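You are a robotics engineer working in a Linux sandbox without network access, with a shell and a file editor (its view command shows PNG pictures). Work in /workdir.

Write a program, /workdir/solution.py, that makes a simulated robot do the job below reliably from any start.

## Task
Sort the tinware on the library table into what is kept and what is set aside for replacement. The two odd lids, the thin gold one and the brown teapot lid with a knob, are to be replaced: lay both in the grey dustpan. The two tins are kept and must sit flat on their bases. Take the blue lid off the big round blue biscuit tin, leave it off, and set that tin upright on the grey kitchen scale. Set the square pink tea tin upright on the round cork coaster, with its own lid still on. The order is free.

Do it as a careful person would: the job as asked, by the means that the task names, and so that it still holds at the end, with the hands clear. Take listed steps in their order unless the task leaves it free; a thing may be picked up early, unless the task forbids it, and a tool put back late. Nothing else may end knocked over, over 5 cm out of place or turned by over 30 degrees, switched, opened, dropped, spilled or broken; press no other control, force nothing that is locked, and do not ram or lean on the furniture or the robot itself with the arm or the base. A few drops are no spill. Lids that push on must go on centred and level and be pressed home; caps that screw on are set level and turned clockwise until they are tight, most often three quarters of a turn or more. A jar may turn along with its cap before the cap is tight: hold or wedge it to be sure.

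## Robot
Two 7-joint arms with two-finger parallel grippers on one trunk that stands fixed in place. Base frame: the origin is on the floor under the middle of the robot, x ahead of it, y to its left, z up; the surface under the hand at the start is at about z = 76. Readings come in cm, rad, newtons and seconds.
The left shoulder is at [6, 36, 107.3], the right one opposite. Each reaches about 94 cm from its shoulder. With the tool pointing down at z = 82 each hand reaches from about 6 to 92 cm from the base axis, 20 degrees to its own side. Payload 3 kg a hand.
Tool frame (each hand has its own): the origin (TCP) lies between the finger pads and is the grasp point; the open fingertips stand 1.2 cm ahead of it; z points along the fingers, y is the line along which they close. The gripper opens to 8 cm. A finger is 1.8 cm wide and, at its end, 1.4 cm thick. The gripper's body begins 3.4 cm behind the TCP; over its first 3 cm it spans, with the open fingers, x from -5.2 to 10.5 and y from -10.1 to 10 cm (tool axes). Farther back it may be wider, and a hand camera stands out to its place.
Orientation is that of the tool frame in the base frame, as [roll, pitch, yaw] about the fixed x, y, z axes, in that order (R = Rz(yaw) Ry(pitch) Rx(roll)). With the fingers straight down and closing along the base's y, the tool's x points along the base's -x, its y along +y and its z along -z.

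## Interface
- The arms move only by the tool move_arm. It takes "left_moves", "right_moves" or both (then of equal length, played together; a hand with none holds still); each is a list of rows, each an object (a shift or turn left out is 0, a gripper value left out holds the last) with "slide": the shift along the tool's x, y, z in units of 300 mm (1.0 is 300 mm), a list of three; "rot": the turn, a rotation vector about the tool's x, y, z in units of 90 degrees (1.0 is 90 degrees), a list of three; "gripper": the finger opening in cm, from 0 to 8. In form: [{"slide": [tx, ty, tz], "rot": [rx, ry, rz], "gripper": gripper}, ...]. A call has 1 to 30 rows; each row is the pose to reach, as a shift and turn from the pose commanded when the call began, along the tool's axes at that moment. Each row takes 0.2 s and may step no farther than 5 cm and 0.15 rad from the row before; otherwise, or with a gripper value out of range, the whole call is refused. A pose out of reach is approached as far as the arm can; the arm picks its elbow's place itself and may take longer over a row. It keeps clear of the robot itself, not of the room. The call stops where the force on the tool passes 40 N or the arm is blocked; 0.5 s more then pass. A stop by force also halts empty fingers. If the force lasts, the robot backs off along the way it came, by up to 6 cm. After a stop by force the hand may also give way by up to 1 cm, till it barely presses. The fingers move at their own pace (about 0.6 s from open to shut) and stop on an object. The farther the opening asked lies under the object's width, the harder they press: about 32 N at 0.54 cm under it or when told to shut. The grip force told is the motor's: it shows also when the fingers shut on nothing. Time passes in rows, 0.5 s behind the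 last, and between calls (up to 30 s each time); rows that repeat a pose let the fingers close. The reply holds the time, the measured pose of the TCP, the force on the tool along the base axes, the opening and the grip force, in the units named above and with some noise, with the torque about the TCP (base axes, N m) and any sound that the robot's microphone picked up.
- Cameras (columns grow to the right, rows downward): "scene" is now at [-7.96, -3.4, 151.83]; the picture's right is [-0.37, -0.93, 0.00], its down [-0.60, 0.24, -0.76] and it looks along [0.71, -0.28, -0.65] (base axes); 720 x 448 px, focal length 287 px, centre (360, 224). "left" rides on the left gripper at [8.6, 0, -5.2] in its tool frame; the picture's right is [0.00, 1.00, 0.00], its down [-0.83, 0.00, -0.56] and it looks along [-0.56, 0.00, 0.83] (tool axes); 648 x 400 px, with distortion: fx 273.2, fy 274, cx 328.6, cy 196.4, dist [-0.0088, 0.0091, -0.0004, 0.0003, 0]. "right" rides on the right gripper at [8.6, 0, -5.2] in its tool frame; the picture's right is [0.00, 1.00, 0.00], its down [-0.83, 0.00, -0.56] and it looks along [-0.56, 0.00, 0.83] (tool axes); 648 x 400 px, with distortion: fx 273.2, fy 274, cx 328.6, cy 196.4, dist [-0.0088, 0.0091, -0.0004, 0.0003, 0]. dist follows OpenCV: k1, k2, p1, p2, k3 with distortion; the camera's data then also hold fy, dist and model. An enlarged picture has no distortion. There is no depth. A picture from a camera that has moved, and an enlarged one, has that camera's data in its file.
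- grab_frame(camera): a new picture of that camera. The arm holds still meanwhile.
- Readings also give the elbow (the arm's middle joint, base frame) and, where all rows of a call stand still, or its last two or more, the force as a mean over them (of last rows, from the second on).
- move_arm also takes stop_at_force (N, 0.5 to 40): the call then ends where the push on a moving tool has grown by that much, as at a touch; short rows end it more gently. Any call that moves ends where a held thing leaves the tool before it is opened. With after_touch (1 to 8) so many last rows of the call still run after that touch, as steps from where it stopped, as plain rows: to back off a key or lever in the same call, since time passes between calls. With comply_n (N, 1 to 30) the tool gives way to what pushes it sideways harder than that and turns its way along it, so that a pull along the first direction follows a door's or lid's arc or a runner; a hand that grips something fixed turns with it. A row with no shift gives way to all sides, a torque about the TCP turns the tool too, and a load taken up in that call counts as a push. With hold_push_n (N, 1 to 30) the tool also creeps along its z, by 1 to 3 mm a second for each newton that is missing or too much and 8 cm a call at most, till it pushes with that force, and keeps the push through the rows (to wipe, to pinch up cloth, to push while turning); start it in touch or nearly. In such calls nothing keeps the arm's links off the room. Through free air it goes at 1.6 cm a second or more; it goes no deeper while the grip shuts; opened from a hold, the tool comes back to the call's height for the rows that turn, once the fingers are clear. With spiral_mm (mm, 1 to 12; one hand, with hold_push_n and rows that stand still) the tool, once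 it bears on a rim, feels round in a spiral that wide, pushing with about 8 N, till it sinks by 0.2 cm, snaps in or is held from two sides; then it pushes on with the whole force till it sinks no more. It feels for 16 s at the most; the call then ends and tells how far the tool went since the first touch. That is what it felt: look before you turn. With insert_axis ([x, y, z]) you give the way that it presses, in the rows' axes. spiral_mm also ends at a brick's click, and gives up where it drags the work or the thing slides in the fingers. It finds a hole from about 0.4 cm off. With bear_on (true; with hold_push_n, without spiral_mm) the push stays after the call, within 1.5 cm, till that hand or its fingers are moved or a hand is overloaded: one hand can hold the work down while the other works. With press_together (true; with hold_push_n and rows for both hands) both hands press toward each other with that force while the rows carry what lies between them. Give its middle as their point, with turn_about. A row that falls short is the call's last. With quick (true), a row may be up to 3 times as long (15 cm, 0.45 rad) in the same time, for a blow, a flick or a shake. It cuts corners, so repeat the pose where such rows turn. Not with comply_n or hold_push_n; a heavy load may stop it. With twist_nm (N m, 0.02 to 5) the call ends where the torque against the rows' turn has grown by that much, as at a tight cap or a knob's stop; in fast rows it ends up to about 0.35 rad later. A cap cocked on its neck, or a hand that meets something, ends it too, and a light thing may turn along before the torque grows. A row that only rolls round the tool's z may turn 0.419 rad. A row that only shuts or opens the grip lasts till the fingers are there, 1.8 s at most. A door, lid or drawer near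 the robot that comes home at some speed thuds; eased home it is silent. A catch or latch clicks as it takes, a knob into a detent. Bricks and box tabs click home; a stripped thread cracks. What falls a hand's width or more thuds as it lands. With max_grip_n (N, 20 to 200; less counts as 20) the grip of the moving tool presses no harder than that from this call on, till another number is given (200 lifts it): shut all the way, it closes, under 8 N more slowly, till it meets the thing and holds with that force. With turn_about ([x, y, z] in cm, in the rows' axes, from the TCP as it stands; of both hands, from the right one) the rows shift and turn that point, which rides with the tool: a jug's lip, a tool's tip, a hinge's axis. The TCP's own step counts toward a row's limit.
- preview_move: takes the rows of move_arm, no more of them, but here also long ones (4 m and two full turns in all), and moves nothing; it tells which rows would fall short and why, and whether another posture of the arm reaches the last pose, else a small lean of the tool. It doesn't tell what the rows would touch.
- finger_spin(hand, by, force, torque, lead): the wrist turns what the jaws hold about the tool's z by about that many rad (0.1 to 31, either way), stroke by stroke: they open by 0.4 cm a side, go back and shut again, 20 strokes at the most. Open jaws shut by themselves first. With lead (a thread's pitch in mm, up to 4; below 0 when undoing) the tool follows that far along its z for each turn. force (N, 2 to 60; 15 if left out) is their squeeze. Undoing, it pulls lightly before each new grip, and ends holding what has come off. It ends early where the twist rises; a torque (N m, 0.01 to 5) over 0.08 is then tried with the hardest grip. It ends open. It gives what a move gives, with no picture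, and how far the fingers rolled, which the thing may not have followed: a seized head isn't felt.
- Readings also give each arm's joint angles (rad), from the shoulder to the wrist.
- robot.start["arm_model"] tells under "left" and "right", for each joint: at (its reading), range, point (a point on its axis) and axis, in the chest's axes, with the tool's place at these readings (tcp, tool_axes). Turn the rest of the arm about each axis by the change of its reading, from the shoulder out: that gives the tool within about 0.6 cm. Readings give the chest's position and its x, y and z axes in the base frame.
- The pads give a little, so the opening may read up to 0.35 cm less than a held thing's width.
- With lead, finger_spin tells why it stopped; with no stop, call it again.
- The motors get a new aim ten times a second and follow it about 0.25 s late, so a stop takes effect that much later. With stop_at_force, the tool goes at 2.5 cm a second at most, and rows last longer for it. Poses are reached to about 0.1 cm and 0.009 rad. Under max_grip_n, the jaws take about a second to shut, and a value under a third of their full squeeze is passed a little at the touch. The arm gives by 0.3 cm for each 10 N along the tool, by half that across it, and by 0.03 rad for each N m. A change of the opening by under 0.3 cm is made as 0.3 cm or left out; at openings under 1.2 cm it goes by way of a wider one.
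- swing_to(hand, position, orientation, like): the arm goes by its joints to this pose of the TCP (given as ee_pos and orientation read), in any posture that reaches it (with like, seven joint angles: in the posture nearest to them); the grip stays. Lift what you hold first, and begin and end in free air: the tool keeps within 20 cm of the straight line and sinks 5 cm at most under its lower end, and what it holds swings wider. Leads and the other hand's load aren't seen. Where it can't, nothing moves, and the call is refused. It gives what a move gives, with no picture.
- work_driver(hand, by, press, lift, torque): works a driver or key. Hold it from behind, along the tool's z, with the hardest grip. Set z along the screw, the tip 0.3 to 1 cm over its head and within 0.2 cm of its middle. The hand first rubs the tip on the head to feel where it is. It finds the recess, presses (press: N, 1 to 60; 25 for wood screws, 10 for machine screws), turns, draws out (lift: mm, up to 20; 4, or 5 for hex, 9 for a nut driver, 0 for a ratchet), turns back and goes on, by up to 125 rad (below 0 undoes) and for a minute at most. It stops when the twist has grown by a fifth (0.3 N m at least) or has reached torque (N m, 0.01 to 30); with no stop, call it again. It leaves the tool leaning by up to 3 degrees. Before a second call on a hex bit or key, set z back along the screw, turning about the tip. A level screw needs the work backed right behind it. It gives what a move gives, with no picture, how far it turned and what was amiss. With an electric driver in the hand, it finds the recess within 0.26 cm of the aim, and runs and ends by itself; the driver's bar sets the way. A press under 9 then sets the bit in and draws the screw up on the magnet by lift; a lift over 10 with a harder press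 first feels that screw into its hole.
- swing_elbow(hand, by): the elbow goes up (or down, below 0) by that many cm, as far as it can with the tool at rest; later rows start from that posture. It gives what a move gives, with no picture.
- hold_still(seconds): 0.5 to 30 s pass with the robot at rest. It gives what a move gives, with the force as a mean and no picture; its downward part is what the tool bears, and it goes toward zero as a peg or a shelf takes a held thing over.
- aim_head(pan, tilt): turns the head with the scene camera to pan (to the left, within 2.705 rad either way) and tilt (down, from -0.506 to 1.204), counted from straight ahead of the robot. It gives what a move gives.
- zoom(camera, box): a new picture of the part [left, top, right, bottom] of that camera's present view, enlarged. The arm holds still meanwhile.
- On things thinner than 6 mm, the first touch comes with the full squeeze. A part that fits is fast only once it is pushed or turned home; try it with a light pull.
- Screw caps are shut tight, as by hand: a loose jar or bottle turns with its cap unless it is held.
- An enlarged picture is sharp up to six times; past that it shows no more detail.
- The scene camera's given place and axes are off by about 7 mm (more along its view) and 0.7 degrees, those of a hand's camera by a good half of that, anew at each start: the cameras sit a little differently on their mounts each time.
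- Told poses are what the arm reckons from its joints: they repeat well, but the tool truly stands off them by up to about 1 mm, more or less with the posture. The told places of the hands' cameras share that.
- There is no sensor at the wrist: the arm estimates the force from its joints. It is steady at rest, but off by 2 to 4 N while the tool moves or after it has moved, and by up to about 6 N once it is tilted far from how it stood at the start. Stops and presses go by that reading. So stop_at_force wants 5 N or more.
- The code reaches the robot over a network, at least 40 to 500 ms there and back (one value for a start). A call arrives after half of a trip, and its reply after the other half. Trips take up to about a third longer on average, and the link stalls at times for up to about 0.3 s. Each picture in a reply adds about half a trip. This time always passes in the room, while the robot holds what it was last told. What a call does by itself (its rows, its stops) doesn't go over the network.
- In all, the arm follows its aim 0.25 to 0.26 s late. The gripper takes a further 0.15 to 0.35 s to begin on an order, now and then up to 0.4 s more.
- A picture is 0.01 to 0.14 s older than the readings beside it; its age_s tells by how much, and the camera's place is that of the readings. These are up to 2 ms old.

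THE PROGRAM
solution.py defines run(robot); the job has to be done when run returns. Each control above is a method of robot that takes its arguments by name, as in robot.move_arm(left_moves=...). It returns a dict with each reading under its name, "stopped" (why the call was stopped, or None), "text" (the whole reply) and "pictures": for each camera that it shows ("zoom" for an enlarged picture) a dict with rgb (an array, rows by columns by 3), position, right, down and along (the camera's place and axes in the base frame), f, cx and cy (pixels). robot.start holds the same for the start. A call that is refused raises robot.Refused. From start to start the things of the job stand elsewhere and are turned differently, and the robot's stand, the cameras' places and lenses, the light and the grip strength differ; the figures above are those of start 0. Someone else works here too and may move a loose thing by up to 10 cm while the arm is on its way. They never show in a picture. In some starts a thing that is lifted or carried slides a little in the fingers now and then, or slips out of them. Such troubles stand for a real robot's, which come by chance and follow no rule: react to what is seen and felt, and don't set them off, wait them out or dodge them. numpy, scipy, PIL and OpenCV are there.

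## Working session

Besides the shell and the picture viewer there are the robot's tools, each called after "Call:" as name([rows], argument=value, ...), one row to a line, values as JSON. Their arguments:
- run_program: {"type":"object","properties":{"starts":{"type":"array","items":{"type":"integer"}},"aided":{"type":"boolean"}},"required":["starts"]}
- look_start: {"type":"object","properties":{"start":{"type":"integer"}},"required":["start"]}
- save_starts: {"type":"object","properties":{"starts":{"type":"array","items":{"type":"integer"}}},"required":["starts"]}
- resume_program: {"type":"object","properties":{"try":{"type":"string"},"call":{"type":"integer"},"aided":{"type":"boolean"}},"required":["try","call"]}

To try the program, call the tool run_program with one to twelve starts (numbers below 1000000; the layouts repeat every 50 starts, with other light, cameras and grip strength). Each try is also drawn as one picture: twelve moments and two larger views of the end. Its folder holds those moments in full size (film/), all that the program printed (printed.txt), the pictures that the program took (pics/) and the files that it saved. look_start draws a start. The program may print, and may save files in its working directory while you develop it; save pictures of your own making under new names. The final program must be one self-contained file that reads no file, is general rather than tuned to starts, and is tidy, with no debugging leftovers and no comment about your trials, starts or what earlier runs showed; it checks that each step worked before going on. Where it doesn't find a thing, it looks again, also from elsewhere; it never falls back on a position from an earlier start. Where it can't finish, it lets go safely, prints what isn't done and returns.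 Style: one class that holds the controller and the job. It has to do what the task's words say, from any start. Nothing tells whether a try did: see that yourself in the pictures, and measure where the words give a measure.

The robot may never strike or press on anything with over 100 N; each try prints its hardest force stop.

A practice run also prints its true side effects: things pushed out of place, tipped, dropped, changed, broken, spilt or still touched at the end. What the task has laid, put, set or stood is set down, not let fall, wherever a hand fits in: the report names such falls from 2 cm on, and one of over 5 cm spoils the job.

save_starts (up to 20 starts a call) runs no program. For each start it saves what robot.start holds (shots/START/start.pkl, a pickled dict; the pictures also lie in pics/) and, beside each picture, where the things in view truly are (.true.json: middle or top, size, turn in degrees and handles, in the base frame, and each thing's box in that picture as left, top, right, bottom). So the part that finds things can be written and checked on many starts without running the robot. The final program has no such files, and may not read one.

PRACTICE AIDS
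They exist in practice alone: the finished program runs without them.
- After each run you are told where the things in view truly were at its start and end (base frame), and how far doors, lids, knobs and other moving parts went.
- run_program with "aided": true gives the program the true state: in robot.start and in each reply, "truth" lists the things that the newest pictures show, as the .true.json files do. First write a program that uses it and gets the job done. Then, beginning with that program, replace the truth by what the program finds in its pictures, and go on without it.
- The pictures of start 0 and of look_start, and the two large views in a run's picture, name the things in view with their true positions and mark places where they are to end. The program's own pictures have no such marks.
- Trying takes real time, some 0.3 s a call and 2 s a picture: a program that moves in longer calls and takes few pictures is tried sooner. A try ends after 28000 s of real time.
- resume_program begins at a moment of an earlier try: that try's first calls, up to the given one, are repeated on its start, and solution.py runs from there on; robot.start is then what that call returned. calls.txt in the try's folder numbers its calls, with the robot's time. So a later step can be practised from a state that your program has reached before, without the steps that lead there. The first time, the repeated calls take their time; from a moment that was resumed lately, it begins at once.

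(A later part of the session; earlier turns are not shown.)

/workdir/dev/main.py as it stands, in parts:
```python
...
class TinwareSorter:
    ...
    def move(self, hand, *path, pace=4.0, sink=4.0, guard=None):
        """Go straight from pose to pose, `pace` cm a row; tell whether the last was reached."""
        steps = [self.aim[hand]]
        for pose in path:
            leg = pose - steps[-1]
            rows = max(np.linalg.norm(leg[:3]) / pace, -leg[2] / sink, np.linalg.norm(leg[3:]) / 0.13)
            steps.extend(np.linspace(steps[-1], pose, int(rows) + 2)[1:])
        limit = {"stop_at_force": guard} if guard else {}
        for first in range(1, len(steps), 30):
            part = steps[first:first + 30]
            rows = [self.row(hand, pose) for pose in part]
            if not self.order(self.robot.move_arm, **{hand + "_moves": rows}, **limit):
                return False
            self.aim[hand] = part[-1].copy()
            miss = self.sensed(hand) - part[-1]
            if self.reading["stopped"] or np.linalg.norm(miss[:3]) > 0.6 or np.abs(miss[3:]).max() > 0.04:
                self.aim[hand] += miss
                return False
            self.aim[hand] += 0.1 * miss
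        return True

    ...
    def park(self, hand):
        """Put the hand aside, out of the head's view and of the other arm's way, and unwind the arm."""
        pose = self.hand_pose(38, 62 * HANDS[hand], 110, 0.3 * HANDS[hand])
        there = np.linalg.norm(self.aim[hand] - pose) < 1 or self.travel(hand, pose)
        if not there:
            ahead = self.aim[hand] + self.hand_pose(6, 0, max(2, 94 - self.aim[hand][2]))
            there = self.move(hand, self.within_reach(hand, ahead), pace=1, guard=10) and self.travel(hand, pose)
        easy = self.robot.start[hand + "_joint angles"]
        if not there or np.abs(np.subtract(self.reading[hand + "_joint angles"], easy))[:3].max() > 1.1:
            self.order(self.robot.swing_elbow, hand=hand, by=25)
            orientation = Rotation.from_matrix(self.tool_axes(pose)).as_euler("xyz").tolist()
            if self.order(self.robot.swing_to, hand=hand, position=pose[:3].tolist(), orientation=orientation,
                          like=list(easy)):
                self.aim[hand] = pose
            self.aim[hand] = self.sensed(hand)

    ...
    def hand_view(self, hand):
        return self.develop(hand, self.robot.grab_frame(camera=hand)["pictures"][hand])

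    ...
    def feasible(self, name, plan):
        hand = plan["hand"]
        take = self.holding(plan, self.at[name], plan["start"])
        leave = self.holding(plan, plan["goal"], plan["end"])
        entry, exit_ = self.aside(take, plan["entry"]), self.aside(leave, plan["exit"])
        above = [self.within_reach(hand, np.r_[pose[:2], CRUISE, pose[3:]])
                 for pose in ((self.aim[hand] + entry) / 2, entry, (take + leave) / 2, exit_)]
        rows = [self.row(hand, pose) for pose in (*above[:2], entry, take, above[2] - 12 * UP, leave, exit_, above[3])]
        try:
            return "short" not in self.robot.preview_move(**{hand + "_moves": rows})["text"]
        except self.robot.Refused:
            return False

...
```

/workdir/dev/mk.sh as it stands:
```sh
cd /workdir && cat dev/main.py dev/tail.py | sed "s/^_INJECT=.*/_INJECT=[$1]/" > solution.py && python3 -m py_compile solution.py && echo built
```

Call:
run_program(starts=[20,21,22,23,24,25,26,27,28,29,30,31], aided=false)

```text
start 20: the program ran to its end; ended at 307 s after 164 calls; force stops 0; side effects: none; picture: runs/033_start20/film.png
truly, at the start (base frame, cm): wax tin lid middle [40.2, 19.0, 85.2], turned -90.0 degrees; dustpan top [32.0, -27.0, 76.5], turned -90.0 degrees; teapot lid middle [50.8, -9.9, 78.0], turned -89.0 degrees; biscuit tin middle [47.0, 20.0, 80.2], turned -90.0 degrees; kitchen scale pan top [79.8, 9.0, 77.8], turned -90.0 degrees; tea tin middle [35.3, 4.3, 81.6], turned -6.0 degrees; coaster middle [57.0, 1.0, 76.3], turned -90.0 degrees; kettle lid middle [82.4, -25.6, 97.5], turned to -0.0 degrees (shut 0.0, open 82.0); lid middle [47.0, 20.0, 84.8], turned -90.0 degrees; kettle middle [81.6, -28.3, 87.4], turned -105.0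 degrees; mug middle [59.0, -26.0, 80.7], turned -70.0 degrees; kettle switch middle [71.7, -28.1, 79.8], turned to 0.0 degrees (shut 0.0, open 14.0); milk jug middle [75.0, -11.0, 81.0], turned 90.0 degrees; mug middle [64.0, -40.0, 80.7], turned -120.0 degrees; kettle base middle [82.5, -25.3, 77.1], turned -105.0 degrees; kitchen scale tare button middle [69.4, 3.5, 77.9], slid to -0.0 (shut 0.0, open 0.2)
truly, at the end (base frame, cm): wax tin lid middle [37.3, -27.4, 76.8], turned -120.0 degrees; dustpan top [32.0, -27.0, 76.5], turned -90.0 degrees; teapot lid middle [27.2, -27.4, 78.4], turned -89.0 degrees; biscuit tin middle [80.0, 9.6, 82.0], turned -88.0 degrees; tea tin middle [56.8, 1.1, 82.2], turned -15.0 degrees; coaster middle [57.0, 1.0, 76.3], turned -90.0 degrees; water jug middle [58.0, -79.0, 86.5], turned 70.0 degrees; lid middle [41.1, 44.1, 77.7], turned -90.0 degrees; book middle [56.0, -58.0, 77.5], turned -179.0 degrees; book middle [57.0, 66.0, 77.5], turned 38.0 degrees; teaspoon middle [49.0, -37.0, 76.7], turned -85.0 degrees; felt dauber middle [63.0, 82.0, 78.9], turned -90.0 degrees
truly, parts that move: kettle lid turns from 0 (shut) to 82 (open) degrees: -0 at the start, -0 to -0 on the way, -0 at the end; kettle switch turns from 0 (shut) to 14 (open) degrees: 0 at the start, 0 to 0 on the way, 0 at the end; kitchen scale tare button slides from 0 (shut) to 2 (open) mm: -0 at the start, -0 to -0 on the way, -0 at the end; middle table drawer slides from 0 (shut) to 281 (open) mm: 0 at the start, 0 to 0 on the way, 0 at the end; right table drawer slides from 0 (shut) to 281 (open) mm: 0 at the start, 0 to 0 on the way, 0 at the end
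The tinware is sorted.

start 21: the program ran to its end; ended at 749 s after 392 calls; force stops 0; side effects: none; picture: runs/033_start21/film.png
truly, at the start (base frame, cm): wax tin lid middle [40.2, 9.0, 85.2], turned -90.0 degrees; dustpan top [32.0, -37.0, 76.5], turned -90.0 degrees; teapot lid middle [53.0, -22.0, 78.0], turned -90.0 degrees; biscuit tin middle [47.0, 10.0, 80.2], turned -90.0 degrees; kitchen scale pan top [79.8, -1.0, 77.8], turned -90.0 degrees; tea tin middle [27.4, -5.3, 81.6], turned -80.0 degrees; coaster middle [53.1, -8.5, 76.3], turned 8.0 degrees; lid middle [47.0, 10.0, 84.8], turned -90.0 degrees; mug middle [59.0, -36.0, 80.7], turned -70.0 degrees; kettle switch middle [71.7, -38.1, 79.8], turned to 0.0 degrees (shut 0.0, open 14.0); milk jug middle [75.0, -21.0, 81.0], turned 90.0 degrees; mug middle [64.0, -50.0, 80.7], turned -120.0 degrees; dustpan middle [32.0, -33.2, 79.2], turned -90.0 degrees; teaspoon middle [49.0, -47.0, 76.7], turned -85.0 degrees; kettle middle [81.6, -38.3, 87.4], turned -105.0 degrees; kitchen scale tare button middle [69.4, -6.5, 77.9], slid to -0.0 (shut 0.0, open 0.2)
truly, at the end (base frame, cm): wax tin lid middle [38.7, -40.9, 76.8], turned -86.0 degrees; dustpan top [32.0, -37.0, 76.5], turned -90.0 degrees; teapot lid middle [25.3, -40.9, 78.4], turned -135.0 degrees; biscuit tin middle [47.0, 10.0, 80.2], turned -90.0 degrees; kitchen scale pan top [79.8, -1.0, 77.8], turned -90.0 degrees; tea tin middle [53.2, -8.7, 82.2], turned -75.0 degrees; coaster middle [53.1, -8.5, 76.3], turned 8.0 degrees; teaspoon middle [49.0, -47.0, 76.7], turned -85.0 degrees; book middle [56.0, -68.0, 77.5], turned -179.0 degrees; book middle [57.0, 56.0, 77.5], turned 38.0 degrees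; felt dauber middle [63.0, 72.0, 78.9], turned -90.0 degrees; dustpan middle [32.0, -33.2, 79.2], turned -90.0 degrees; mug middle [64.0, -50.0, 80.7], turned -120.0 degrees; water jug middle [58.0, -89.0, 86.5], turned 70.0 degrees; right table drawer middle [36.1, -63.3, 65.3], slid to 0.0 (shut 0.0, open 28.1)
truly, parts that move: kettle switch turns from 0 (shut) to 14 (open) degrees: 0 at the start, 0 to 0 on the way, 0 at the end; kitchen scale tare button slides from 0 (shut) to 2 (open) mm: -0 at the start, -0 to -0 on the way, -0 at the end; right table drawer slides from 0 (shut) to 281 (open) mm: 0 at the start, 0 to 0 on the way, 0 at the end; middle table drawer slides from 0 (shut) to 281 (open) mm: 0 at the start, 0 to 0 on the way, 0 at the end; left table drawer slides from 0 (shut) to 281 (open) mm: 0 at the start, 0 to 0 on the way, 0 at the end; kettle lid turns from 0 (shut) to 82 (open) degrees: -0 at the start, -0 to -0 on the way, -0 at the end
Not done: the teapot lid is not in its place on the dustpan; the blue lid is not off its tin; the biscuit tin is not in its place on the scale

start 22: the program ran to its end; ended at 365 s after 199 calls; force stops 0; side effects: none; picture: runs/033_start22/film.png
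truly, at the start (base frame, cm): wax tin lid middle [40.2, 19.0, 85.2], turned -90.0 degrees; dustpan top [32.0, -27.0, 76.5], turned -90.0 degrees; teapot lid middle [60.4, -12.3, 78.0], turned -165.0 degrees; biscuit tin middle [47.0, 20.0, 80.2], turned -90.0 degrees; kitchen scale pan top [79.8, 9.0, 77.8], turned -90.0 degrees; tea tin middle [44.2, -0.1, 81.6], turned -7.0 degrees; coaster middle [58.2, 1.1, 76.3], turned -156.0 degrees; lid middle [44.2, -0.1, 86.7], turned -7.0 degrees; mug middle [59.0, -26.0, 80.7], turned -70.0 degrees; lid middle [47.0, 20.0, 84.8], turned -90.0 degrees; kettle lid middle [82.4, -25.6, 97.5], turned to -0.0 degrees (shut 0.0, open 82.0); kettle switch middle [71.7, -28.1, 79.8], turned to 0.0 degrees (shut 0.0, open 14.0); milk jug middle [75.0, -11.0, 81.0], turned 90.0 degrees; mug middle [64.0, -40.0, 80.7], turned -120.0 degrees; teaspoon middle [49.0, -37.0, 76.7], turned -85.0 degrees; dustpan middle [32.0, -23.2, 79.2], turned -90.0 degrees
truly, at the end (base frame, cm): wax tin lid middle [25.4, -30.6, 76.8], turned -117.0 degrees; dustpan top [32.0, -27.0, 76.5], turned -90.0 degrees; teapot lid middle [37.1, -27.4, 78.4], turned -120.0 degrees; biscuit tin middle [79.9, 9.4, 82.0], turned -88.0 degrees; tea tin middle [58.2, 1.0, 82.2], turned -15.0 degrees; coaster middle [58.2, 1.1, 76.3], turned -156.0 degrees; water jug middle [58.0, -79.0, 86.5], turned 70.0 degrees; lid middle [41.1, 44.1, 77.7], turned -90.0 degrees; book middle [56.0, -58.0, 77.5], turned -179.0 degrees; book middle [57.0, 66.0, 77.5], turned 38.0 degrees; teaspoon middle [49.0, -37.0, 76.7], turned -85.0 degrees; felt dauber middle [63.0, 82.0, 78.9], turned -90.0 degrees
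truly, parts that move: kettle lid turns from 0 (shut) to 82 (open) degrees: -0 at the start, -0 to -0 on the way, -0 at the end; kettle switch turns from 0 (shut) to 14 (open) degrees: 0 at the start, 0 to 0 on the way, 0 at the end; kitchen scale tare button slides from 0 (shut) to 2 (open) mm: -0 at the start, -0 to -0 on the way, -0 at the end; middle table drawer slides from 0 (shut) to 281 (open) mm: 0 at the start, 0 to 0 on the way, 0 at the end
The tinware is sorted.

start 23: the program ran to its end; ended at 308 s after 162 calls; force stops 0; side effects: none; picture: runs/033_start23/film.png
truly, at the start (base frame, cm): wax tin lid middle [45.2, 14.0, 85.2], turned -90.0 degrees; dustpan top [36.3, -36.8, 76.5], turned 89.0 degrees; teapot lid middle [58.0, -17.0, 78.0], turned -90.0 degrees; biscuit tin middle [52.0, 15.0, 80.2], turned -90.0 degrees; kitchen scale pan top [84.8, 4.0, 77.8], turned -90.0 degrees; tea tin middle [39.0, -6.5, 81.6], turned -123.0 degrees; coaster middle [55.6, -3.6, 76.3], turned -115.0 degrees; lid middle [39.0, -6.5, 86.7], turned -123.0 degrees; mug middle [64.0, -31.0, 80.7], turned -70.0 degrees; lid middle [52.0, 15.0, 84.8], turned -90.0 degrees; dustpan middle [36.2, -40.6, 79.2], turned 89.0 degrees; teaspoon middle [54.0, -42.0, 76.7], turned -85.0 degrees; mug middle [69.0, -45.0, 80.7], turned -120.0 degrees; kettle switch middle [76.7, -33.1, 79.8], turned to 0.0 degrees (shut 0.0, open 14.0); milk jug middle [80.0, -16.0, 81.0], turned 90.0 degrees; kitchen scale tare button middle [74.4, -1.5, 77.9], slid to -0.0 (shut 0.0, open 0.2)
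truly, at the end (base frame, cm): wax tin lid middle [31.4, -36.1, 76.8], turned -119.0 degrees; dustpan top [36.3, -36.8, 76.5], turned 89.0 degrees; teapot lid middle [41.4, -36.2, 78.4], turned -75.0 degrees; biscuit tin middle [85.1, 4.5, 82.0], turned -85.0 degrees; tea tin middle [55.9, -3.6, 82.2], turned -120.0 degrees; coaster middle [55.6, -3.6, 76.3], turned -115.0 degrees; book middle [61.0, -63.0, 77.5], turned -179.0 degrees; book middle [62.0, 61.0, 77.5], turned 38.0 degrees; lid middle [45.9, 39.0, 77.7], turned -90.0 degrees; teaspoon middle [54.0, -42.0, 76.7], turned -85.0 degrees; dustpan middle [36.2, -40.6, 79.2], turned 89.0 degrees; water jug middle [63.0, -84.0, 86.5], turned 70.0 degrees; right table drawer middle [41.1, -58.3, 65.3], slid to 0.0 (shut 0.0, open 28.1)
truly, parts that move: kettle switch turns from 0 (shut) to 14 (open) degrees: 0 at the start, 0 to 0 on the way, 0 at the end; kitchen scale tare button slides from 0 (shut) to 2 (open) mm: -0 at the start, -0 to -0 on the way, -0 at the end; right table drawer slides from 0 (shut) to 281 (open) mm: 0 at the start, 0 to 0 on the way, 0 at the end; middle table drawer slides from 0 (shut) to 281 (open) mm: 0 at the start, 0 to 0 on the way, 0 at the end; left table drawer slides from 0 (shut) to 281 (open) mm: 0 at the start, 0 to 0 on the way, 0 at the end; kettle lid turns from 0 (shut) to 82 (open) degrees: -0 at the start, -0 to -0 on the way, -0 at the end
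The tinware is sorted.

start 24: the program ran to its end; ended at 346 s after 177 calls; force stops 0; side effects: none; picture: runs/033_start24/film.png
truly, at the start (base frame, cm): wax tin lid middle [45.2, 9.0, 85.2], turned -90.0 degrees; dustpan top [36.5, -24.3, 76.5], turned -90.0 degrees; teapot lid middle [63.9, -22.0, 78.0], turned -15.0 degrees; biscuit tin middle [52.0, 10.0, 80.2], turned -90.0 degrees; kitchen scale pan top [84.8, -1.0, 77.8], turned -90.0 degrees; tea tin middle [32.2, 5.8, 81.6], turned 42.0 degrees; coaster middle [62.0, -9.0, 76.3], turned -90.0 degrees; lid middle [52.0, 10.0, 84.8], turned -90.0 degrees; mug middle [64.0, -36.0, 80.7], turned -70.0 degrees; lid middle [32.2, 5.8, 86.7], turned 42.0 degrees; kettle lid middle [87.4, -35.6, 97.5], turned to -0.0 degrees (shut 0.0, open 82.0); kettle switch middle [76.7, -38.1, 79.8], turned to 0.0 degrees (shut 0.0, open 14.0); dustpan middle [36.5, -20.5, 79.2], turned -90.0 degrees; milk jug middle [80.0, -21.0, 81.0], turned 90.0 degrees; mug middle [69.0, -50.0, 80.7], turned -120.0 degrees; teaspoon middle [54.0, -47.0, 76.7], turned -85.0 degrees
truly, at the end (base frame, cm): wax tin lid middle [41.6, -25.2, 76.8], turned -88.0 degrees; dustpan top [36.5, -24.3, 76.5], turned -90.0 degrees; teapot lid middle [30.0, -28.0, 78.4], turned -105.0 degrees; biscuit tin middle [85.7, -0.3, 82.0], turned -76.0 degrees; tea tin middle [61.9, -9.5, 82.2], turned 30.0 degrees; coaster middle [62.0, -9.0, 76.3], turned -90.0 degrees; teaspoon middle [54.0, -47.0, 76.7], turned -85.0 degrees; book middle [61.0, -68.0, 77.5], turned -179.0 degrees; book middle [62.0, 56.0, 77.5], turned 38.0 degrees; lid middle [45.9, 34.2, 77.7], turned -90.0 degrees; right table drawer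 middle [41.1, -63.3, 65.3], slid to 0.0 (shut 0.0, open 28.1)
truly, parts that move: kettle lid turns from 0 (shut) to 82 (open) degrees: -0 at the start, -0 to -0 on the way, -0 at the end; kettle switch turns from 0 (shut) to 14 (open) degrees: 0 at the start, 0 to 0 on the way, 0 at the end; kitchen scale tare button slides from 0 (shut) to 2 (open) mm: -0 at the start, -0 to -0 on the way, -0 at the end; right table drawer slides from 0 (shut) to 281 (open) mm: 0 at the start, 0 to 0 on the way, 0 at the end; middle table drawer slides from 0 (shut) to 281 (open) mm: 0 at the start, 0 to 0 on the way, 0 at the end; left table drawer slides from 0 (shut) to 281 (open) mm: 0 at the start, 0 to 0 on the way, 0 at the end
The tinware is sorted.

start 25: the program ran to its end; ended at 313 s after 169 calls; force stops 0; side effects: none; picture: runs/033_start25/film.png
truly, at the start (base frame, cm): wax tin lid middle [45.2, 9.0, 85.2], turned -90.0 degrees; dustpan top [37.0, -37.0, 76.5], turned -90.0 degrees; teapot lid middle [63.9, -21.0, 78.0], turned 103.0 degrees; biscuit tin middle [52.0, 10.0, 80.2], turned -90.0 degrees; kitchen scale pan top [84.8, -1.0, 77.8], turned -90.0 degrees; tea tin middle [35.4, -3.4, 81.6], turned 17.0 degrees; coaster middle [62.0, -9.0, 76.3], turned -90.0 degrees; lid middle [52.0, 10.0, 84.8], turned -90.0 degrees; mug middle [64.0, -36.0, 80.7], turned -70.0 degrees; kettle lid middle [87.4, -35.6, 97.5], turned to -0.0 degrees (shut 0.0, open 82.0); milk jug middle [80.0, -21.0, 81.0], turned 90.0 degrees; kettle switch middle [76.7, -38.1, 79.8], turned to 0.0 degrees (shut 0.0, open 14.0); mug middle [69.0, -50.0, 80.7], turned -120.0 degrees; kettle middle [86.6, -38.3, 87.4], turned -105.0 degrees; kitchen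 scale tare button middle [74.4, -6.5, 77.9], slid to -0.0 (shut 0.0, open 0.2); teaspoon middle [54.0, -47.0, 76.7], turned -85.0 degrees
truly, at the end (base frame, cm): wax tin lid middle [42.1, -37.6, 76.8], turned -105.0 degrees; dustpan top [37.0, -37.0, 76.5], turned -90.0 degrees; teapot lid middle [32.0, -37.6, 78.4], turned 28.0 degrees; biscuit tin middle [84.9, -0.2, 82.0], turned -49.0 degrees; tea tin middle [62.0, -9.0, 82.2], turned 15.0 degrees; coaster middle [62.0, -9.0, 76.3], turned -90.0 degrees; teaspoon middle [54.0, -47.0, 76.7], turned -85.0 degrees; book middle [61.0, -68.0, 77.5], turned -179.0 degrees; book middle [62.0, 56.0, 77.5], turned 38.0 degrees; dustpan middle [37.0, -33.2, 79.2], turned -90.0 degrees; lid middle [45.9, 34.0, 77.7], turned -90.0 degrees; right table drawer middle [41.1, -63.3, 65.3], slid to 0.0 (shut 0.0, open 28.1); felt dauber middle [68.0, 72.0, 78.9], turned -90.0 degrees
truly, parts that move: kettle lid turns from 0 (shut) to 82 (open) degrees: -0 at the start, -0 to -0 on the way, -0 at the end; kettle switch turns from 0 (shut) to 14 (open) degrees: 0 at the start, 0 to 0 on the way, 0 at the end; kitchen scale tare button slides from 0 (shut) to 2 (open) mm: -0 at the start, -0 to -0 on the way, -0 at the end; right table drawer slides from 0 (shut) to 281 (open) mm: 0 at the start, 0 to 0 on the way, 0 at the end; middle table drawer slides from 0 (shut) to 281 (open) mm: 0 at the start, 0 to 0 on the way, 0 at the end; left table drawer slides from 0 (shut) to 281 (open) mm: 0 at the start, 0 to 0 on the way, 0 at the end
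The tinware is sorted.

start 26: the program ran to its end; ended at 354 s after 177 calls; force stops 0; side effects: none; picture: runs/033_start26/film.png
truly, at the start (base frame, cm): wax tin lid middle [45.2, 24.0, 85.2], turned -90.0 degrees; dustpan top [35.4, -24.2, 76.5], turned -92.0 degrees; teapot lid middle [58.0, -7.0, 78.0], turned -90.0 degrees; biscuit tin middle [52.0, 25.0, 80.2], turned -90.0 degrees; kitchen scale pan top [84.8, 14.0, 77.8], turned -90.0 degrees; tea tin middle [45.1, 6.9, 81.6], turned 44.0 degrees; coaster middle [61.3, 5.6, 76.3], turned 68.0 degrees; mug middle [64.0, -21.0, 80.7], turned -70.0 degrees; lid middle [45.1, 6.9, 86.7], turned 44.0 degrees; lid middle [52.0, 25.0, 84.8], turned -90.0 degrees; teaspoon middle [54.0, -32.0, 76.7], turned -85.0 degrees; mug middle [69.0, -35.0, 80.7], turned -120.0 degrees; dustpan middle [35.5, -20.4, 79.2], turned -92.0 degrees; kettle switch middle [76.7, -23.1, 79.8], turned to 0.0 degrees (shut 0.0, open 14.0); milk jug middle [80.0, -6.0, 81.0], turned 90.0 degrees; kettle middle [86.6, -23.3, 87.4], turned -105.0 degrees
truly, at the end (base frame, cm): wax tin lid middle [30.7, -23.5, 76.8], turned -106.0 degrees; dustpan top [35.4, -24.2, 76.5], turned -92.0 degrees; teapot lid middle [40.4, -24.7, 78.4], turned -92.0 degrees; biscuit tin middle [84.8, 14.5, 82.0], turned -84.0 degrees; tea tin middle [60.9, 5.3, 82.2], turned 45.0 degrees; coaster middle [61.3, 5.6, 76.3], turned 68.0 degrees; lid middle [46.0, 49.1, 77.7], turned -90.0 degrees; water jug middle [63.0, -74.0, 86.5], turned 70.0 degrees; book middle [61.0, -53.0, 77.5], turned -179.0 degrees; book middle [62.0, 71.0, 77.5], turned 38.0 degrees
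truly, parts that move: kettle switch turns from 0 (shut) to 14 (open) degrees: 0 at the start, 0 to 0 on the way, 0 at the end; left table drawer slides from 0 (shut) to 281 (open) mm: 0 at the start, 0 to 0 on the way, 0 at the end; kitchen scale tare button slides from 0 (shut) to 2 (open) mm: -0 at the start, -0 to -0 on the way, -0 at the end; middle table drawer slides from 0 (shut) to 281 (open) mm: 0 at the start, 0 to 0 on the way, 0 at the end; kettle lid turns from 0 (shut) to 82 (open) degrees: -0 at the start, -0 to -0 on the way, -0 at the end; right table drawer slides from 0 (shut) to 281 (open) mm: 0 at the start, 0 to 0 on the way, 0 at the end
The tinware is sorted.

start 27: the program ran to its end; ended at 363 s after 166 calls; force stops 0; side effects: none; picture: runs/033_start27/film.png
truly, at the start (base frame, cm): wax tin lid middle [45.2, 14.0, 85.2], turned -90.0 degrees; dustpan top [37.0, -32.0, 76.5], turned -90.0 degrees; teapot lid middle [69.7, -15.4, 78.0], turned 180.0 degrees; biscuit tin middle [52.0, 15.0, 80.2], turned -90.0 degrees; kitchen scale pan top [84.8, 4.0, 77.8], turned -90.0 degrees; tea tin middle [29.4, -4.5, 81.6], turned 3.0 degrees; coaster middle [60.5, -3.2, 76.3], turned 171.0 degrees; lid middle [52.0, 15.0, 84.8], turned -90.0 degrees; mug middle [64.0, -31.0, 80.7], turned -70.0 degrees; lid middle [29.4, -4.5, 86.7], turned 3.0 degrees; kettle lid middle [87.4, -30.6, 97.5], turned to -0.0 degrees (shut 0.0, open 82.0); milk jug middle [80.0, -16.0, 81.0], turned 90.0 degrees; dustpan middle [37.0, -28.2, 79.2], turned -90.0 degrees; kettle switch middle [76.7, -33.1, 79.8], turned to 0.0 degrees (shut 0.0, open 14.0); kitchen scale tare button middle [74.4, -1.5, 77.9], slid to -0.0 (shut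 0.0, open 0.2); teaspoon middle [54.0, -42.0, 76.7], turned -85.0 degrees
truly, at the end (base frame, cm): wax tin lid middle [42.1, -32.5, 76.8], turned -91.0 degrees; dustpan top [37.0, -32.0, 76.5], turned -90.0 degrees; teapot lid middle [32.1, -32.4, 78.4], turned 89.0 degrees; biscuit tin middle [85.1, 4.3, 82.0], turned -86.0 degrees; tea tin middle [60.5, -3.1, 82.2], turned 15.0 degrees; coaster middle [60.5, -3.2, 76.3], turned 171.0 degrees; book middle [61.0, -63.0, 77.5], turned -179.0 degrees; book middle [62.0, 61.0, 77.5], turned 38.0 degrees; lid middle [45.8, 38.9, 77.7], turned -90.0 degrees; teaspoon middle [54.0, -42.0, 76.7], turned -85.0 degrees; water jug middle [63.0, -84.0, 86.5], turned 70.0 degrees; dustpan middle [37.0, -28.2, 79.2], turned -90.0 degrees; right table drawer middle [41.1, -58.3, 65.3], slid to 0.0 (shut 0.0, open 28.1)
truly, parts that move: kettle lid turns from 0 (shut) to 82 (open) degrees: -0 at the start, -0 to -0 on the way, -0 at the end; kettle switch turns from 0 (shut) to 14 (open) degrees: 0 at the start, 0 to 0 on the way, 0 at the end; kitchen scale tare button slides from 0 (shut) to 2 (open) mm: -0 at the start, -0 to -0 on the way, -0 at the end; right table drawer slides from 0 (shut) to 281 (open) mm: 0 at the start, 0 to 0 on the way, 0 at the end; middle table drawer slides from 0 (shut) to 281 (open) mm: 0 at the start, 0 to 0 on the way, 0 at the end; left table drawer slides from 0 (shut) to 281 (open) mm: 0 at the start, 0 to 0 on the way, 0 at the end
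The tinware is sorted.

start 28: the program ran to its end; ended at 346 s after 175 calls; force stops 0; side effects: none; picture: runs/033_start28/film.png
truly, at the start (base frame, cm): wax tin lid middle [45.2, 14.0, 85.2], turned -90.0 degrees; dustpan top [37.0, -32.0, 76.5], turned -90.0 degrees; teapot lid middle [58.0, -17.0, 78.0], turned -90.0 degrees; biscuit tin middle [52.0, 15.0, 80.2], turned -90.0 degrees; kitchen scale pan top [84.8, 4.0, 77.8], turned -90.0 degrees; tea tin middle [50.1, -1.8, 81.6], turned -70.0 degrees; coaster middle [62.0, -4.0, 76.3], turned -90.0 degrees; lid middle [52.0, 15.0, 84.8], turned -90.0 degrees; kettle lid middle [87.4, -30.6, 97.5], turned to -0.0 degrees (shut 0.0, open 82.0); mug middle [64.0, -31.0, 80.7], turned -70.0 degrees; lid middle [50.1, -1.8, 86.7], turned -70.0 degrees; kettle switch middle [76.7, -33.1, 79.8], turned to 0.0 degrees (shut 0.0, open 14.0); milk jug middle [80.0, -16.0, 81.0], turned 90.0 degrees; mug middle [69.0, -45.0, 80.7], turned -120.0 degrees; desk lamp middle [89.1, 44.0, 98.8], turned -78.0 degrees; kettle middle [86.6, -33.3, 87.4], turned -105.0 degrees
truly, at the end (base frame, cm): wax tin lid middle [42.1, -32.5, 76.8], turned -91.0 degrees; dustpan top [37.0, -32.0, 76.5], turned -90.0 degrees; teapot lid middle [32.0, -32.5, 78.4], turned -93.0 degrees; biscuit tin middle [85.1, 4.4, 82.0], turned -82.0 degrees; tea tin middle [61.9, -4.0, 82.2], turned -60.0 degrees; coaster middle [62.0, -4.0, 76.3], turned -90.0 degrees; book middle [61.0, -63.0, 77.5], turned -179.0 degrees; book middle [62.0, 61.0, 77.5], turned 38.0 degrees; lid middle [45.8, 39.1, 77.7], turned -90.0 degrees; teaspoon middle [54.0, -42.0, 76.7], turned -85.0 degrees; water jug middle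 [63.0, -84.0, 86.5], turned 70.0 degrees; dustpan middle [37.0, -28.2, 79.2], turned -90.0 degrees; right table drawer middle [41.1, -58.3, 65.3], slid to 0.0 (shut 0.0, open 28.1)
truly, parts that move: kettle lid turns from 0 (shut) to 82 (open) degrees: -0 at the start, -0 to -0 on the way, -0 at the end; kettle switch turns from 0 (shut) to 14 (open) degrees: 0 at the start, 0 to 0 on the way, 0 at the end; right table drawer slides from 0 (shut) to 281 (open) mm: 0 at the start, 0 to 0 on the way, 0 at the end; kitchen scale tare button slides from 0 (shut) to 2 (open) mm: -0 at the start, -0 to -0 on the way, -0 at the end; middle table drawer slides from 0 (shut) to 281 (open) mm: 0 at the start, 0 to 0 on the way, 0 at the end; left table drawer slides from 0 (shut) to 281 (open) mm: 0 at the start, 0 to 0 on the way, 0 at the end
The tinware is sorted.

start 29: the program ran to its end; ended at 327 s after 170 calls; force stops 0; side effects: none; picture: runs/033_start29/film.png
truly, at the start (base frame, cm): wax tin lid middle [40.2, 9.0, 85.2], turned -90.0 degrees; dustpan top [32.2, -27.2, 76.5], turned 92.0 degrees; teapot lid middle [54.1, -21.9, 78.0], turned -41.0 degrees; biscuit tin middle [47.0, 10.0, 80.2], turned -90.0 degrees; kitchen scale pan top [79.8, -1.0, 77.8], turned -90.0 degrees; tea tin middle [23.2, -4.3, 81.6], turned -27.0 degrees; coaster middle [57.0, -9.0, 76.3], turned -90.0 degrees; mug middle [59.0, -36.0, 80.7], turned -70.0 degrees; kettle lid middle [82.4, -35.6, 97.5], turned to -0.0 degrees (shut 0.0, open 82.0); lid middle [47.0, 10.0, 84.8], turned -90.0 degrees; kettle switch middle [71.7, -38.1, 79.8], turned to 0.0 degrees (shut 0.0, open 14.0); milk jug middle [75.0, -21.0, 81.0], turned 90.0 degrees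; mug middle [64.0, -50.0, 80.7], turned -120.0 degrees; kettle middle [81.7, -38.3, 87.4], turned -105.0 degrees; teaspoon middle [49.0, -47.0, 76.7], turned -85.0 degrees; dustpan middle [32.3, -31.0, 79.2], turned 92.0 degrees
truly, at the end (base frame, cm): wax tin lid middle [27.2, -27.2, 76.8], turned -120.0 degrees; dustpan top [32.2, -27.2, 76.5], turned 92.0 degrees; teapot lid middle [36.9, -26.6, 78.4], turned -30.0 degrees; biscuit tin middle [79.9, -0.3, 82.0], turned -90.0 degrees; tea tin middle [56.8, -9.1, 82.2], turned -30.0 degrees; coaster middle [57.0, -9.0, 76.3], turned -90.0 degrees; teaspoon middle [49.0, -47.0, 76.7], turned -85.0 degrees; book middle [56.0, -68.0, 77.5], turned -179.0 degrees; book middle [57.0, 56.0, 77.5], turned 38.0 degrees; felt dauber middle [63.0, 72.0, 78.9], turned -90.0 degrees; mug middle [64.0, -50.0, 80.7], turned -120.0 degrees; water jug middle [58.0, -89.0, 86.5], turned 70.0 degrees; lid middle [41.1, 33.9, 77.7], turned -88.0 degrees
truly, parts that move: kettle lid turns from 0 (shut) to 82 (open) degrees: -0 at the start, -0 to -0 on the way, -0 at the end; kettle switch turns from 0 (shut) to 14 (open) degrees: 0 at the start, 0 to 0 on the way, 0 at the end; kitchen scale tare button slides from 0 (shut) to 2 (open) mm: -0 at the start, -0 to -0 on the way, -0 at the end; middle table drawer slides from 0 (shut) to 281 (open) mm: 0 at the start, 0 to 0 on the way, 0 at the end; right table drawer slides from 0 (shut) to 281 (open) mm: 0 at the start, 0 to 0 on the way, 0 at the end; left table drawer slides from 0 (shut) to 281 (open) mm: 0 at the start, 0 to 0 on the way, 0 at the end
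The tinware is sorted.

start 30: the program ran to its end; ended at 352 s after 181 calls; force stops 0; side effects: none; picture: runs/033_start30/film.png
truly, at the start (base frame, cm): wax tin lid middle [40.2, 14.0, 85.2], turned -90.0 degrees; dustpan top [32.0, -32.0, 76.5], turned -90.0 degrees; teapot lid middle [55.1, -15.9, 78.0], turned -108.0 degrees; biscuit tin middle [47.0, 15.0, 80.2], turned -90.0 degrees; kitchen scale pan top [79.8, 4.0, 77.8], turned -90.0 degrees; tea tin middle [27.3, 6.2, 81.6], turned 67.0 degrees; coaster middle [57.0, -4.0, 76.3], turned -90.0 degrees; lid middle [47.0, 15.0, 84.8], turned -90.0 degrees; mug middle [59.0, -31.0, 80.7], turned -70.0 degrees; kettle lid middle [82.4, -30.6, 97.5], turned to -0.0 degrees (shut 0.0, open 82.0); lid middle [27.3, 6.2, 86.7], turned 67.0 degrees; kettle switch middle [71.7, -33.1, 79.8], turned to 0.0 degrees (shut 0.0, open 14.0); mug middle [64.0, -45.0, 80.7], turned -120.0 degrees; milk jug middle [75.0, -16.0, 81.0], turned 90.0 degrees; teaspoon middle [49.0, -42.0, 76.7], turned -85.0 degrees; kettle middle [81.6, -33.3, 87.4], turned -105.0 degrees
truly, at the end (base frame, cm): wax tin lid middle [37.3, -32.4, 76.8], turned -92.0 degrees; dustpan top [32.0, -32.0, 76.5], turned -90.0 degrees; teapot lid middle [25.7, -35.4, 78.4], turned -138.0 degrees; biscuit tin middle [80.0, 4.3, 82.0], turned -95.0 degrees; tea tin middle [57.1, -4.3, 82.2], turned 60.0 degrees; coaster middle [57.0, -4.0, 76.3], turned -90.0 degrees; book middle [56.0, -63.0, 77.5], turned -179.0 degrees; book middle [57.0, 61.0, 77.5], turned 38.0 degrees; water jug middle [58.0, -84.0, 86.5], turned 70.0 degrees; teaspoon middle [49.0, -42.0, 76.7], turned -85.0 degrees; lid middle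 [40.7, 39.1, 77.7], turned -90.0 degrees; felt dauber middle [63.0, 77.0, 78.9], turned -90.0 degrees; mug middle [64.0, -45.0, 80.7], turned -120.0 degrees; right table drawer middle [36.1, -58.3, 65.3], slid to 0.0 (shut 0.0, open 28.1)
truly, parts that move: kettle lid turns from 0 (shut) to 82 (open) degrees: -0 at the start, -0 to -0 on the way, -0 at the end; kettle switch turns from 0 (shut) to 14 (open) degrees: 0 at the start, 0 to 0 on the way, 0 at the end; right table drawer slides from 0 (shut) to 281 (open) mm: 0 at the start, 0 to 0 on the way, 0 at the end; kitchen scale tare button slides from 0 (shut) to 2 (open) mm: -0 at the start, -0 to -0 on the way, -0 at the end; middle table drawer slides from 0 (shut) to 281 (open) mm: 0 at the start, 0 to 0 on the way, 0 at the end
The tinware is sorted.

start 31: the program ran to its end; ended at 315 s after 166 calls; force stops 0; side effects: none; picture: runs/033_start31/film.png
truly, at the start (base frame, cm): wax tin lid middle [45.2, 14.0, 85.2], turned -90.0 degrees; dustpan top [33.6, -41.9, 76.5], turned -94.0 degrees; teapot lid middle [61.9, -16.2, 78.0], turned -116.0 degrees; biscuit tin middle [52.0, 15.0, 80.2], turned -90.0 degrees; kitchen scale pan top [84.8, 4.0, 77.8], turned -90.0 degrees; tea tin middle [46.5, -5.7, 81.6], turned -92.0 degrees; coaster middle [62.0, -4.0, 76.3], turned -90.0 degrees; lid middle [52.0, 15.0, 84.8], turned -90.0 degrees; lid middle [46.5, -5.7, 86.7], turned -92.0 degrees; mug middle [64.0, -31.0, 80.7], turned -70.0 degrees; teaspoon middle [54.0, -42.0, 76.7], turned -85.0 degrees; dustpan middle [33.9, -38.1, 79.2], turned -94.0 degrees; mug middle [69.0, -45.0, 80.7], turned -120.0 degrees; kettle lid middle [87.4, -30.6, 97.5], turned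 to -0.0 degrees (shut 0.0, open 82.0); kettle switch middle [76.7, -33.1, 79.8], turned to 0.0 degrees (shut 0.0, open 14.0); milk jug middle [80.0, -16.0, 81.0], turned 90.0 degrees
truly, at the end (base frame, cm): wax tin lid middle [38.8, -43.1, 76.8], turned -91.0 degrees; dustpan top [33.6, -41.9, 76.5], turned -94.0 degrees; teapot lid middle [28.5, -42.2, 78.4], turned 154.0 degrees; biscuit tin middle [85.2, 4.1, 82.0], turned -86.0 degrees; tea tin middle [62.1, -4.2, 82.2], turned -89.0 degrees; coaster middle [62.0, -4.0, 76.3], turned -90.0 degrees; dustpan middle [33.9, -38.1, 79.2], turned -94.0 degrees; book middle [61.0, -63.0, 77.5], turned -179.0 degrees; lid middle [45.9, 39.0, 77.7], turned -90.0 degrees; book middle [62.0, 61.0, 77.5], turned 38.0 degrees; teaspoon middle [54.0, -42.0, 76.7], turned -85.0 degrees; water jug middle [63.0, -84.0, 86.5], turned 70.0 degrees; right table drawer middle [41.1, -58.3, 65.3], slid to 0.0 (shut 0.0, open 28.1)
truly, parts that move: kettle lid turns from 0 (shut) to 82 (open) degrees: -0 at the start, -0 to -0 on the way, -0 at the end; kettle switch turns from 0 (shut) to 14 (open) degrees: 0 at the start, 0 to 0 on the way, 0 at the end; right table drawer slides from 0 (shut) to 281 (open) mm: 0 at the start, 0 to 0 on the way, 0 at the end; kitchen scale tare button slides from 0 (shut) to 2 (open) mm: -0 at the start, -0 to -0 on the way, -0 at the end; middle table drawer slides from 0 (shut) to 281 (open) mm: 0 at the start, 0 to 0 on the way, 0 at the end; left table drawer slides from 0 (shut) to 281 (open) mm: 0 at the start, 0 to 0 on the way, 0 at the end
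The tinware is sorted.
```

View /workdir/runs/033_start21/film.png

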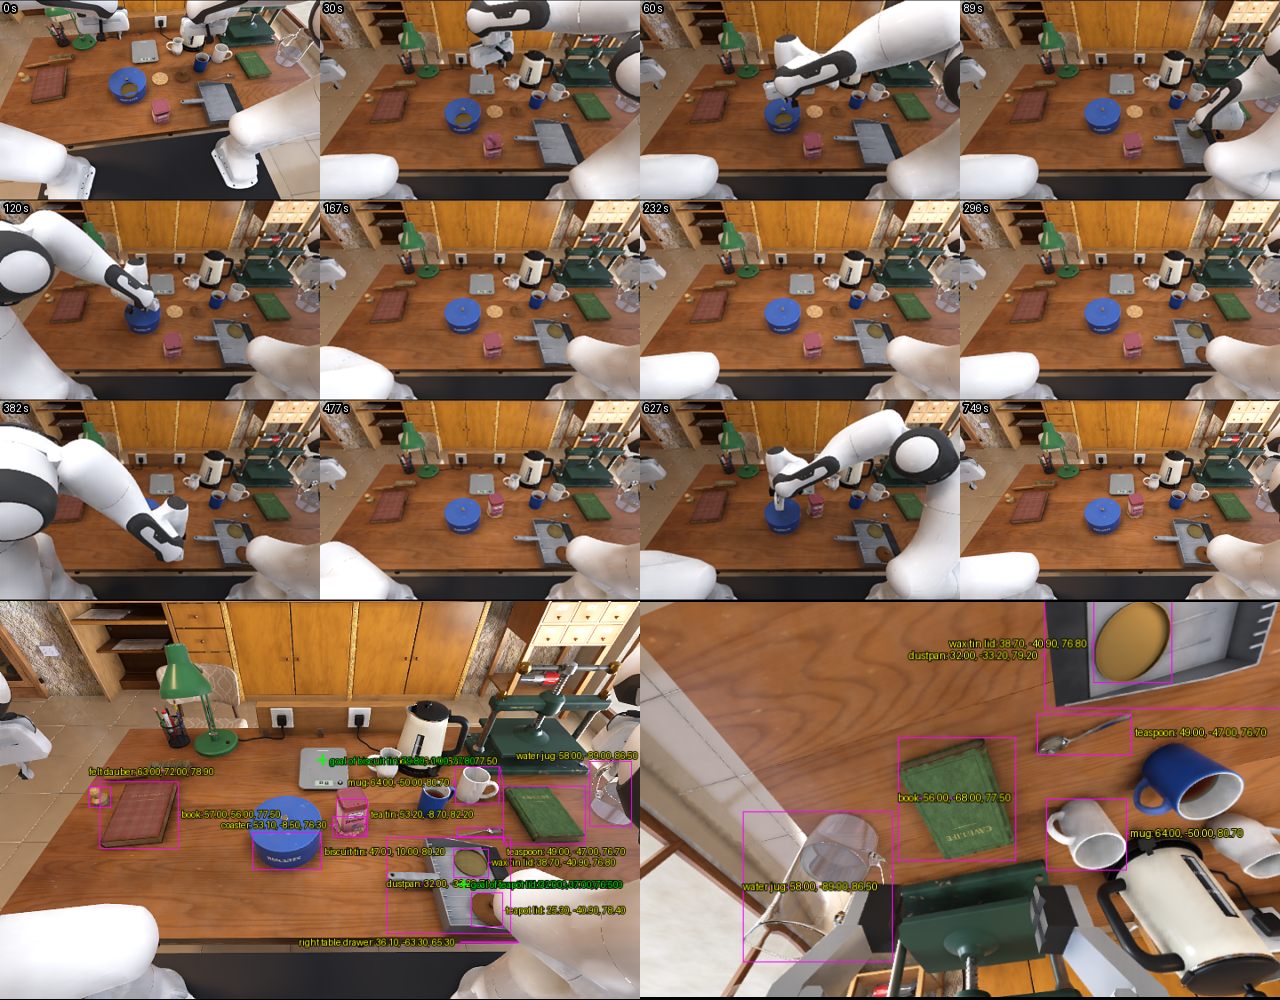

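```bash
cd /workdir && cp dev/main.py dev/main_033.py; awk '{print $1":"int($2)$4}' runs/033_start21/calls.txt | sed 's/move_arm//; s/grab_frame/G/; s/preview_move/P/; s/zoom/Z/; s/swing_elbow/E/; s/swing_to/S/' | awk -F: '$2 ~ /[A-Z]/ {printf "%s ", $0}' | fold -w 220; echo; ls runs/033_start21/pics/*.png | sed 's/.*\///; s/.png//' | tr '\n' ' ' | fold -w 220
```

```text
5:12G 7:16G 9:21G 12:29G 14:32G 16:37G 18:43G 19:44Z 20:44Z 21:45Z 22:45Z 23:54P 26:60G 28:62G 33:73G 36:76G 38:82G 45:95Z 46:95Z 47:103P 48:104P 49:104P 50:104P 51:104P 52:104P 53:104P 54:105P 55:105P 56:105P 57:105P 58
:106P 59:106P 62:112G 64:114G 69:130Z 70:130Z 72:144G 74:147G 76:151G 78:166P 79:166P 80:166P 81:167P 82:167P 83:167P 84:167P 85:167P 86:168P 87:168P 88:168P 89:168P 90:168P 93:174G 95:176G 100:192Z 101:192Z 103:206G 105
:210G 107:213G 109:220E 110:221S 111:231P 112:232P 113:232P 114:232P 115:232P 116:232P 117:232P 120:240G 122:242G 125:247G 137:281E 138:287S 139:287Z 140:288Z 141:296P 142:296P 143:296P 144:296P 145:297P 146:297P 147:297
P 148:297P 149:298P 150:298P 151:298P 152:298P 153:299P 156:305G 158:308G 163:324Z 164:324Z 166:338G 168:341G 170:345G 172:360P 173:360P 174:361P 175:361P 176:361P 177:361P 178:361P 179:362P 180:362P 181:362P 182:362P 18
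3:363P 184:363P 187:370G 189:373G 192:378G 196:385G 198:387G 200:388G 202:390G 204:392G 206:393G 208:395G 210:397G 220:416Z 221:416Z 222:424P 223:424P 224:425P 225:425P 226:425P 227:425P 228:425P 229:426P 230:426P 231:42
6P 232:426P 233:427P 234:427P 237:433G 239:435G 244:451Z 245:451Z 247:465G 249:468G 251:471G 253:487P 254:487P 255:487P 256:488P 257:488P 258:488P 259:488P 260:488P 261:489P 262:489P 263:489P 264:490P 265:490P 268:496G 2
70:498G 275:514Z 276:515Z 278:529G 280:532G 282:535G 284:542E 285:542S 286:553P 287:553P 288:553P 289:553P 290:554P 291:554P 292:554P 293:554P 294:555P 295:555P 296:555P 297:555P 298:556P 301:562G 303:564G 308:579Z 309:5
79Z 311:593G 313:597G 315:600G 317:616P 318:616P 319:616P 320:616P 321:616P 322:616P 323:617P 324:617P 325:617P 326:617P 327:618P 328:618P 329:618P 332:624G 334:627G 339:643Z 340:643Z 342:657G 344:661G 346:664G 348:679P 
349:679P 350:680P 351:680P 352:680P 353:680P 354:680P 355:681P 356:681P 357:681P 358:681P 359:682P 360:682P 363:688G 365:690G 370:706Z 371:707Z 373:721G 375:725G 377:728G 379:734E 380:735S 381:746P 382:746P 383:746P 384:
747P 385:747P 386:747P 387:747P 388:747P 389:748P 390:748P 391:748P 392:748P 
000_left 000_right 000_scene 007_left 009_left 012_left 016_right 018_right 021_right 024_scene 025_zoom 026_zoom 027_zoom 028_zoom 034_right 036_right 042_right 046_right 049_right 058_zoom 059_zoom 077_left 079_left 08
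6_zoom 087_zoom 090_left 092_left 094_left 113_left 116_left 122_zoom 123_zoom 126_left 128_left 130_left 145_left 147_left 151_left 167_zoom 168_zoom 185_right 187_right 193_zoom 194_zoom 197_left 199_left 201_left 219_
left 221_left 224_left 229_left 231_left 233_left 235_left 237_left 239_left 241_left 243_left 254_zoom 255_zoom 272_left 274_left 280_zoom 281_zoom 283_left 285_left 287_left 305_right 307_right 313_zoom 314_zoom 316_le
ft 319_left 321_left 341_left 343_left 348_zoom 349_zoom 352_left 354_left 356_left 373_right 376_right 381_zoom 382_zoom 384_left 387_left 389_left 406_left 408_left 414_zoom 415_zoom 417_left 419_left 421_left 
```

```bash
cd /workdir && python3 - <<'EOF'
import cv2,numpy as np
P='runs/033_start21/pics/'
ims=[cv2.imread(P+n+'.png') for n in('077_left','079_left','185_right','187_right')]
cv2.imwrite('/tmp/a.png',np.vstack([np.hstack(ims[:2]),np.hstack(ims[2:])]))
EOF
sh dev/mk.sh
```

```text
built
```

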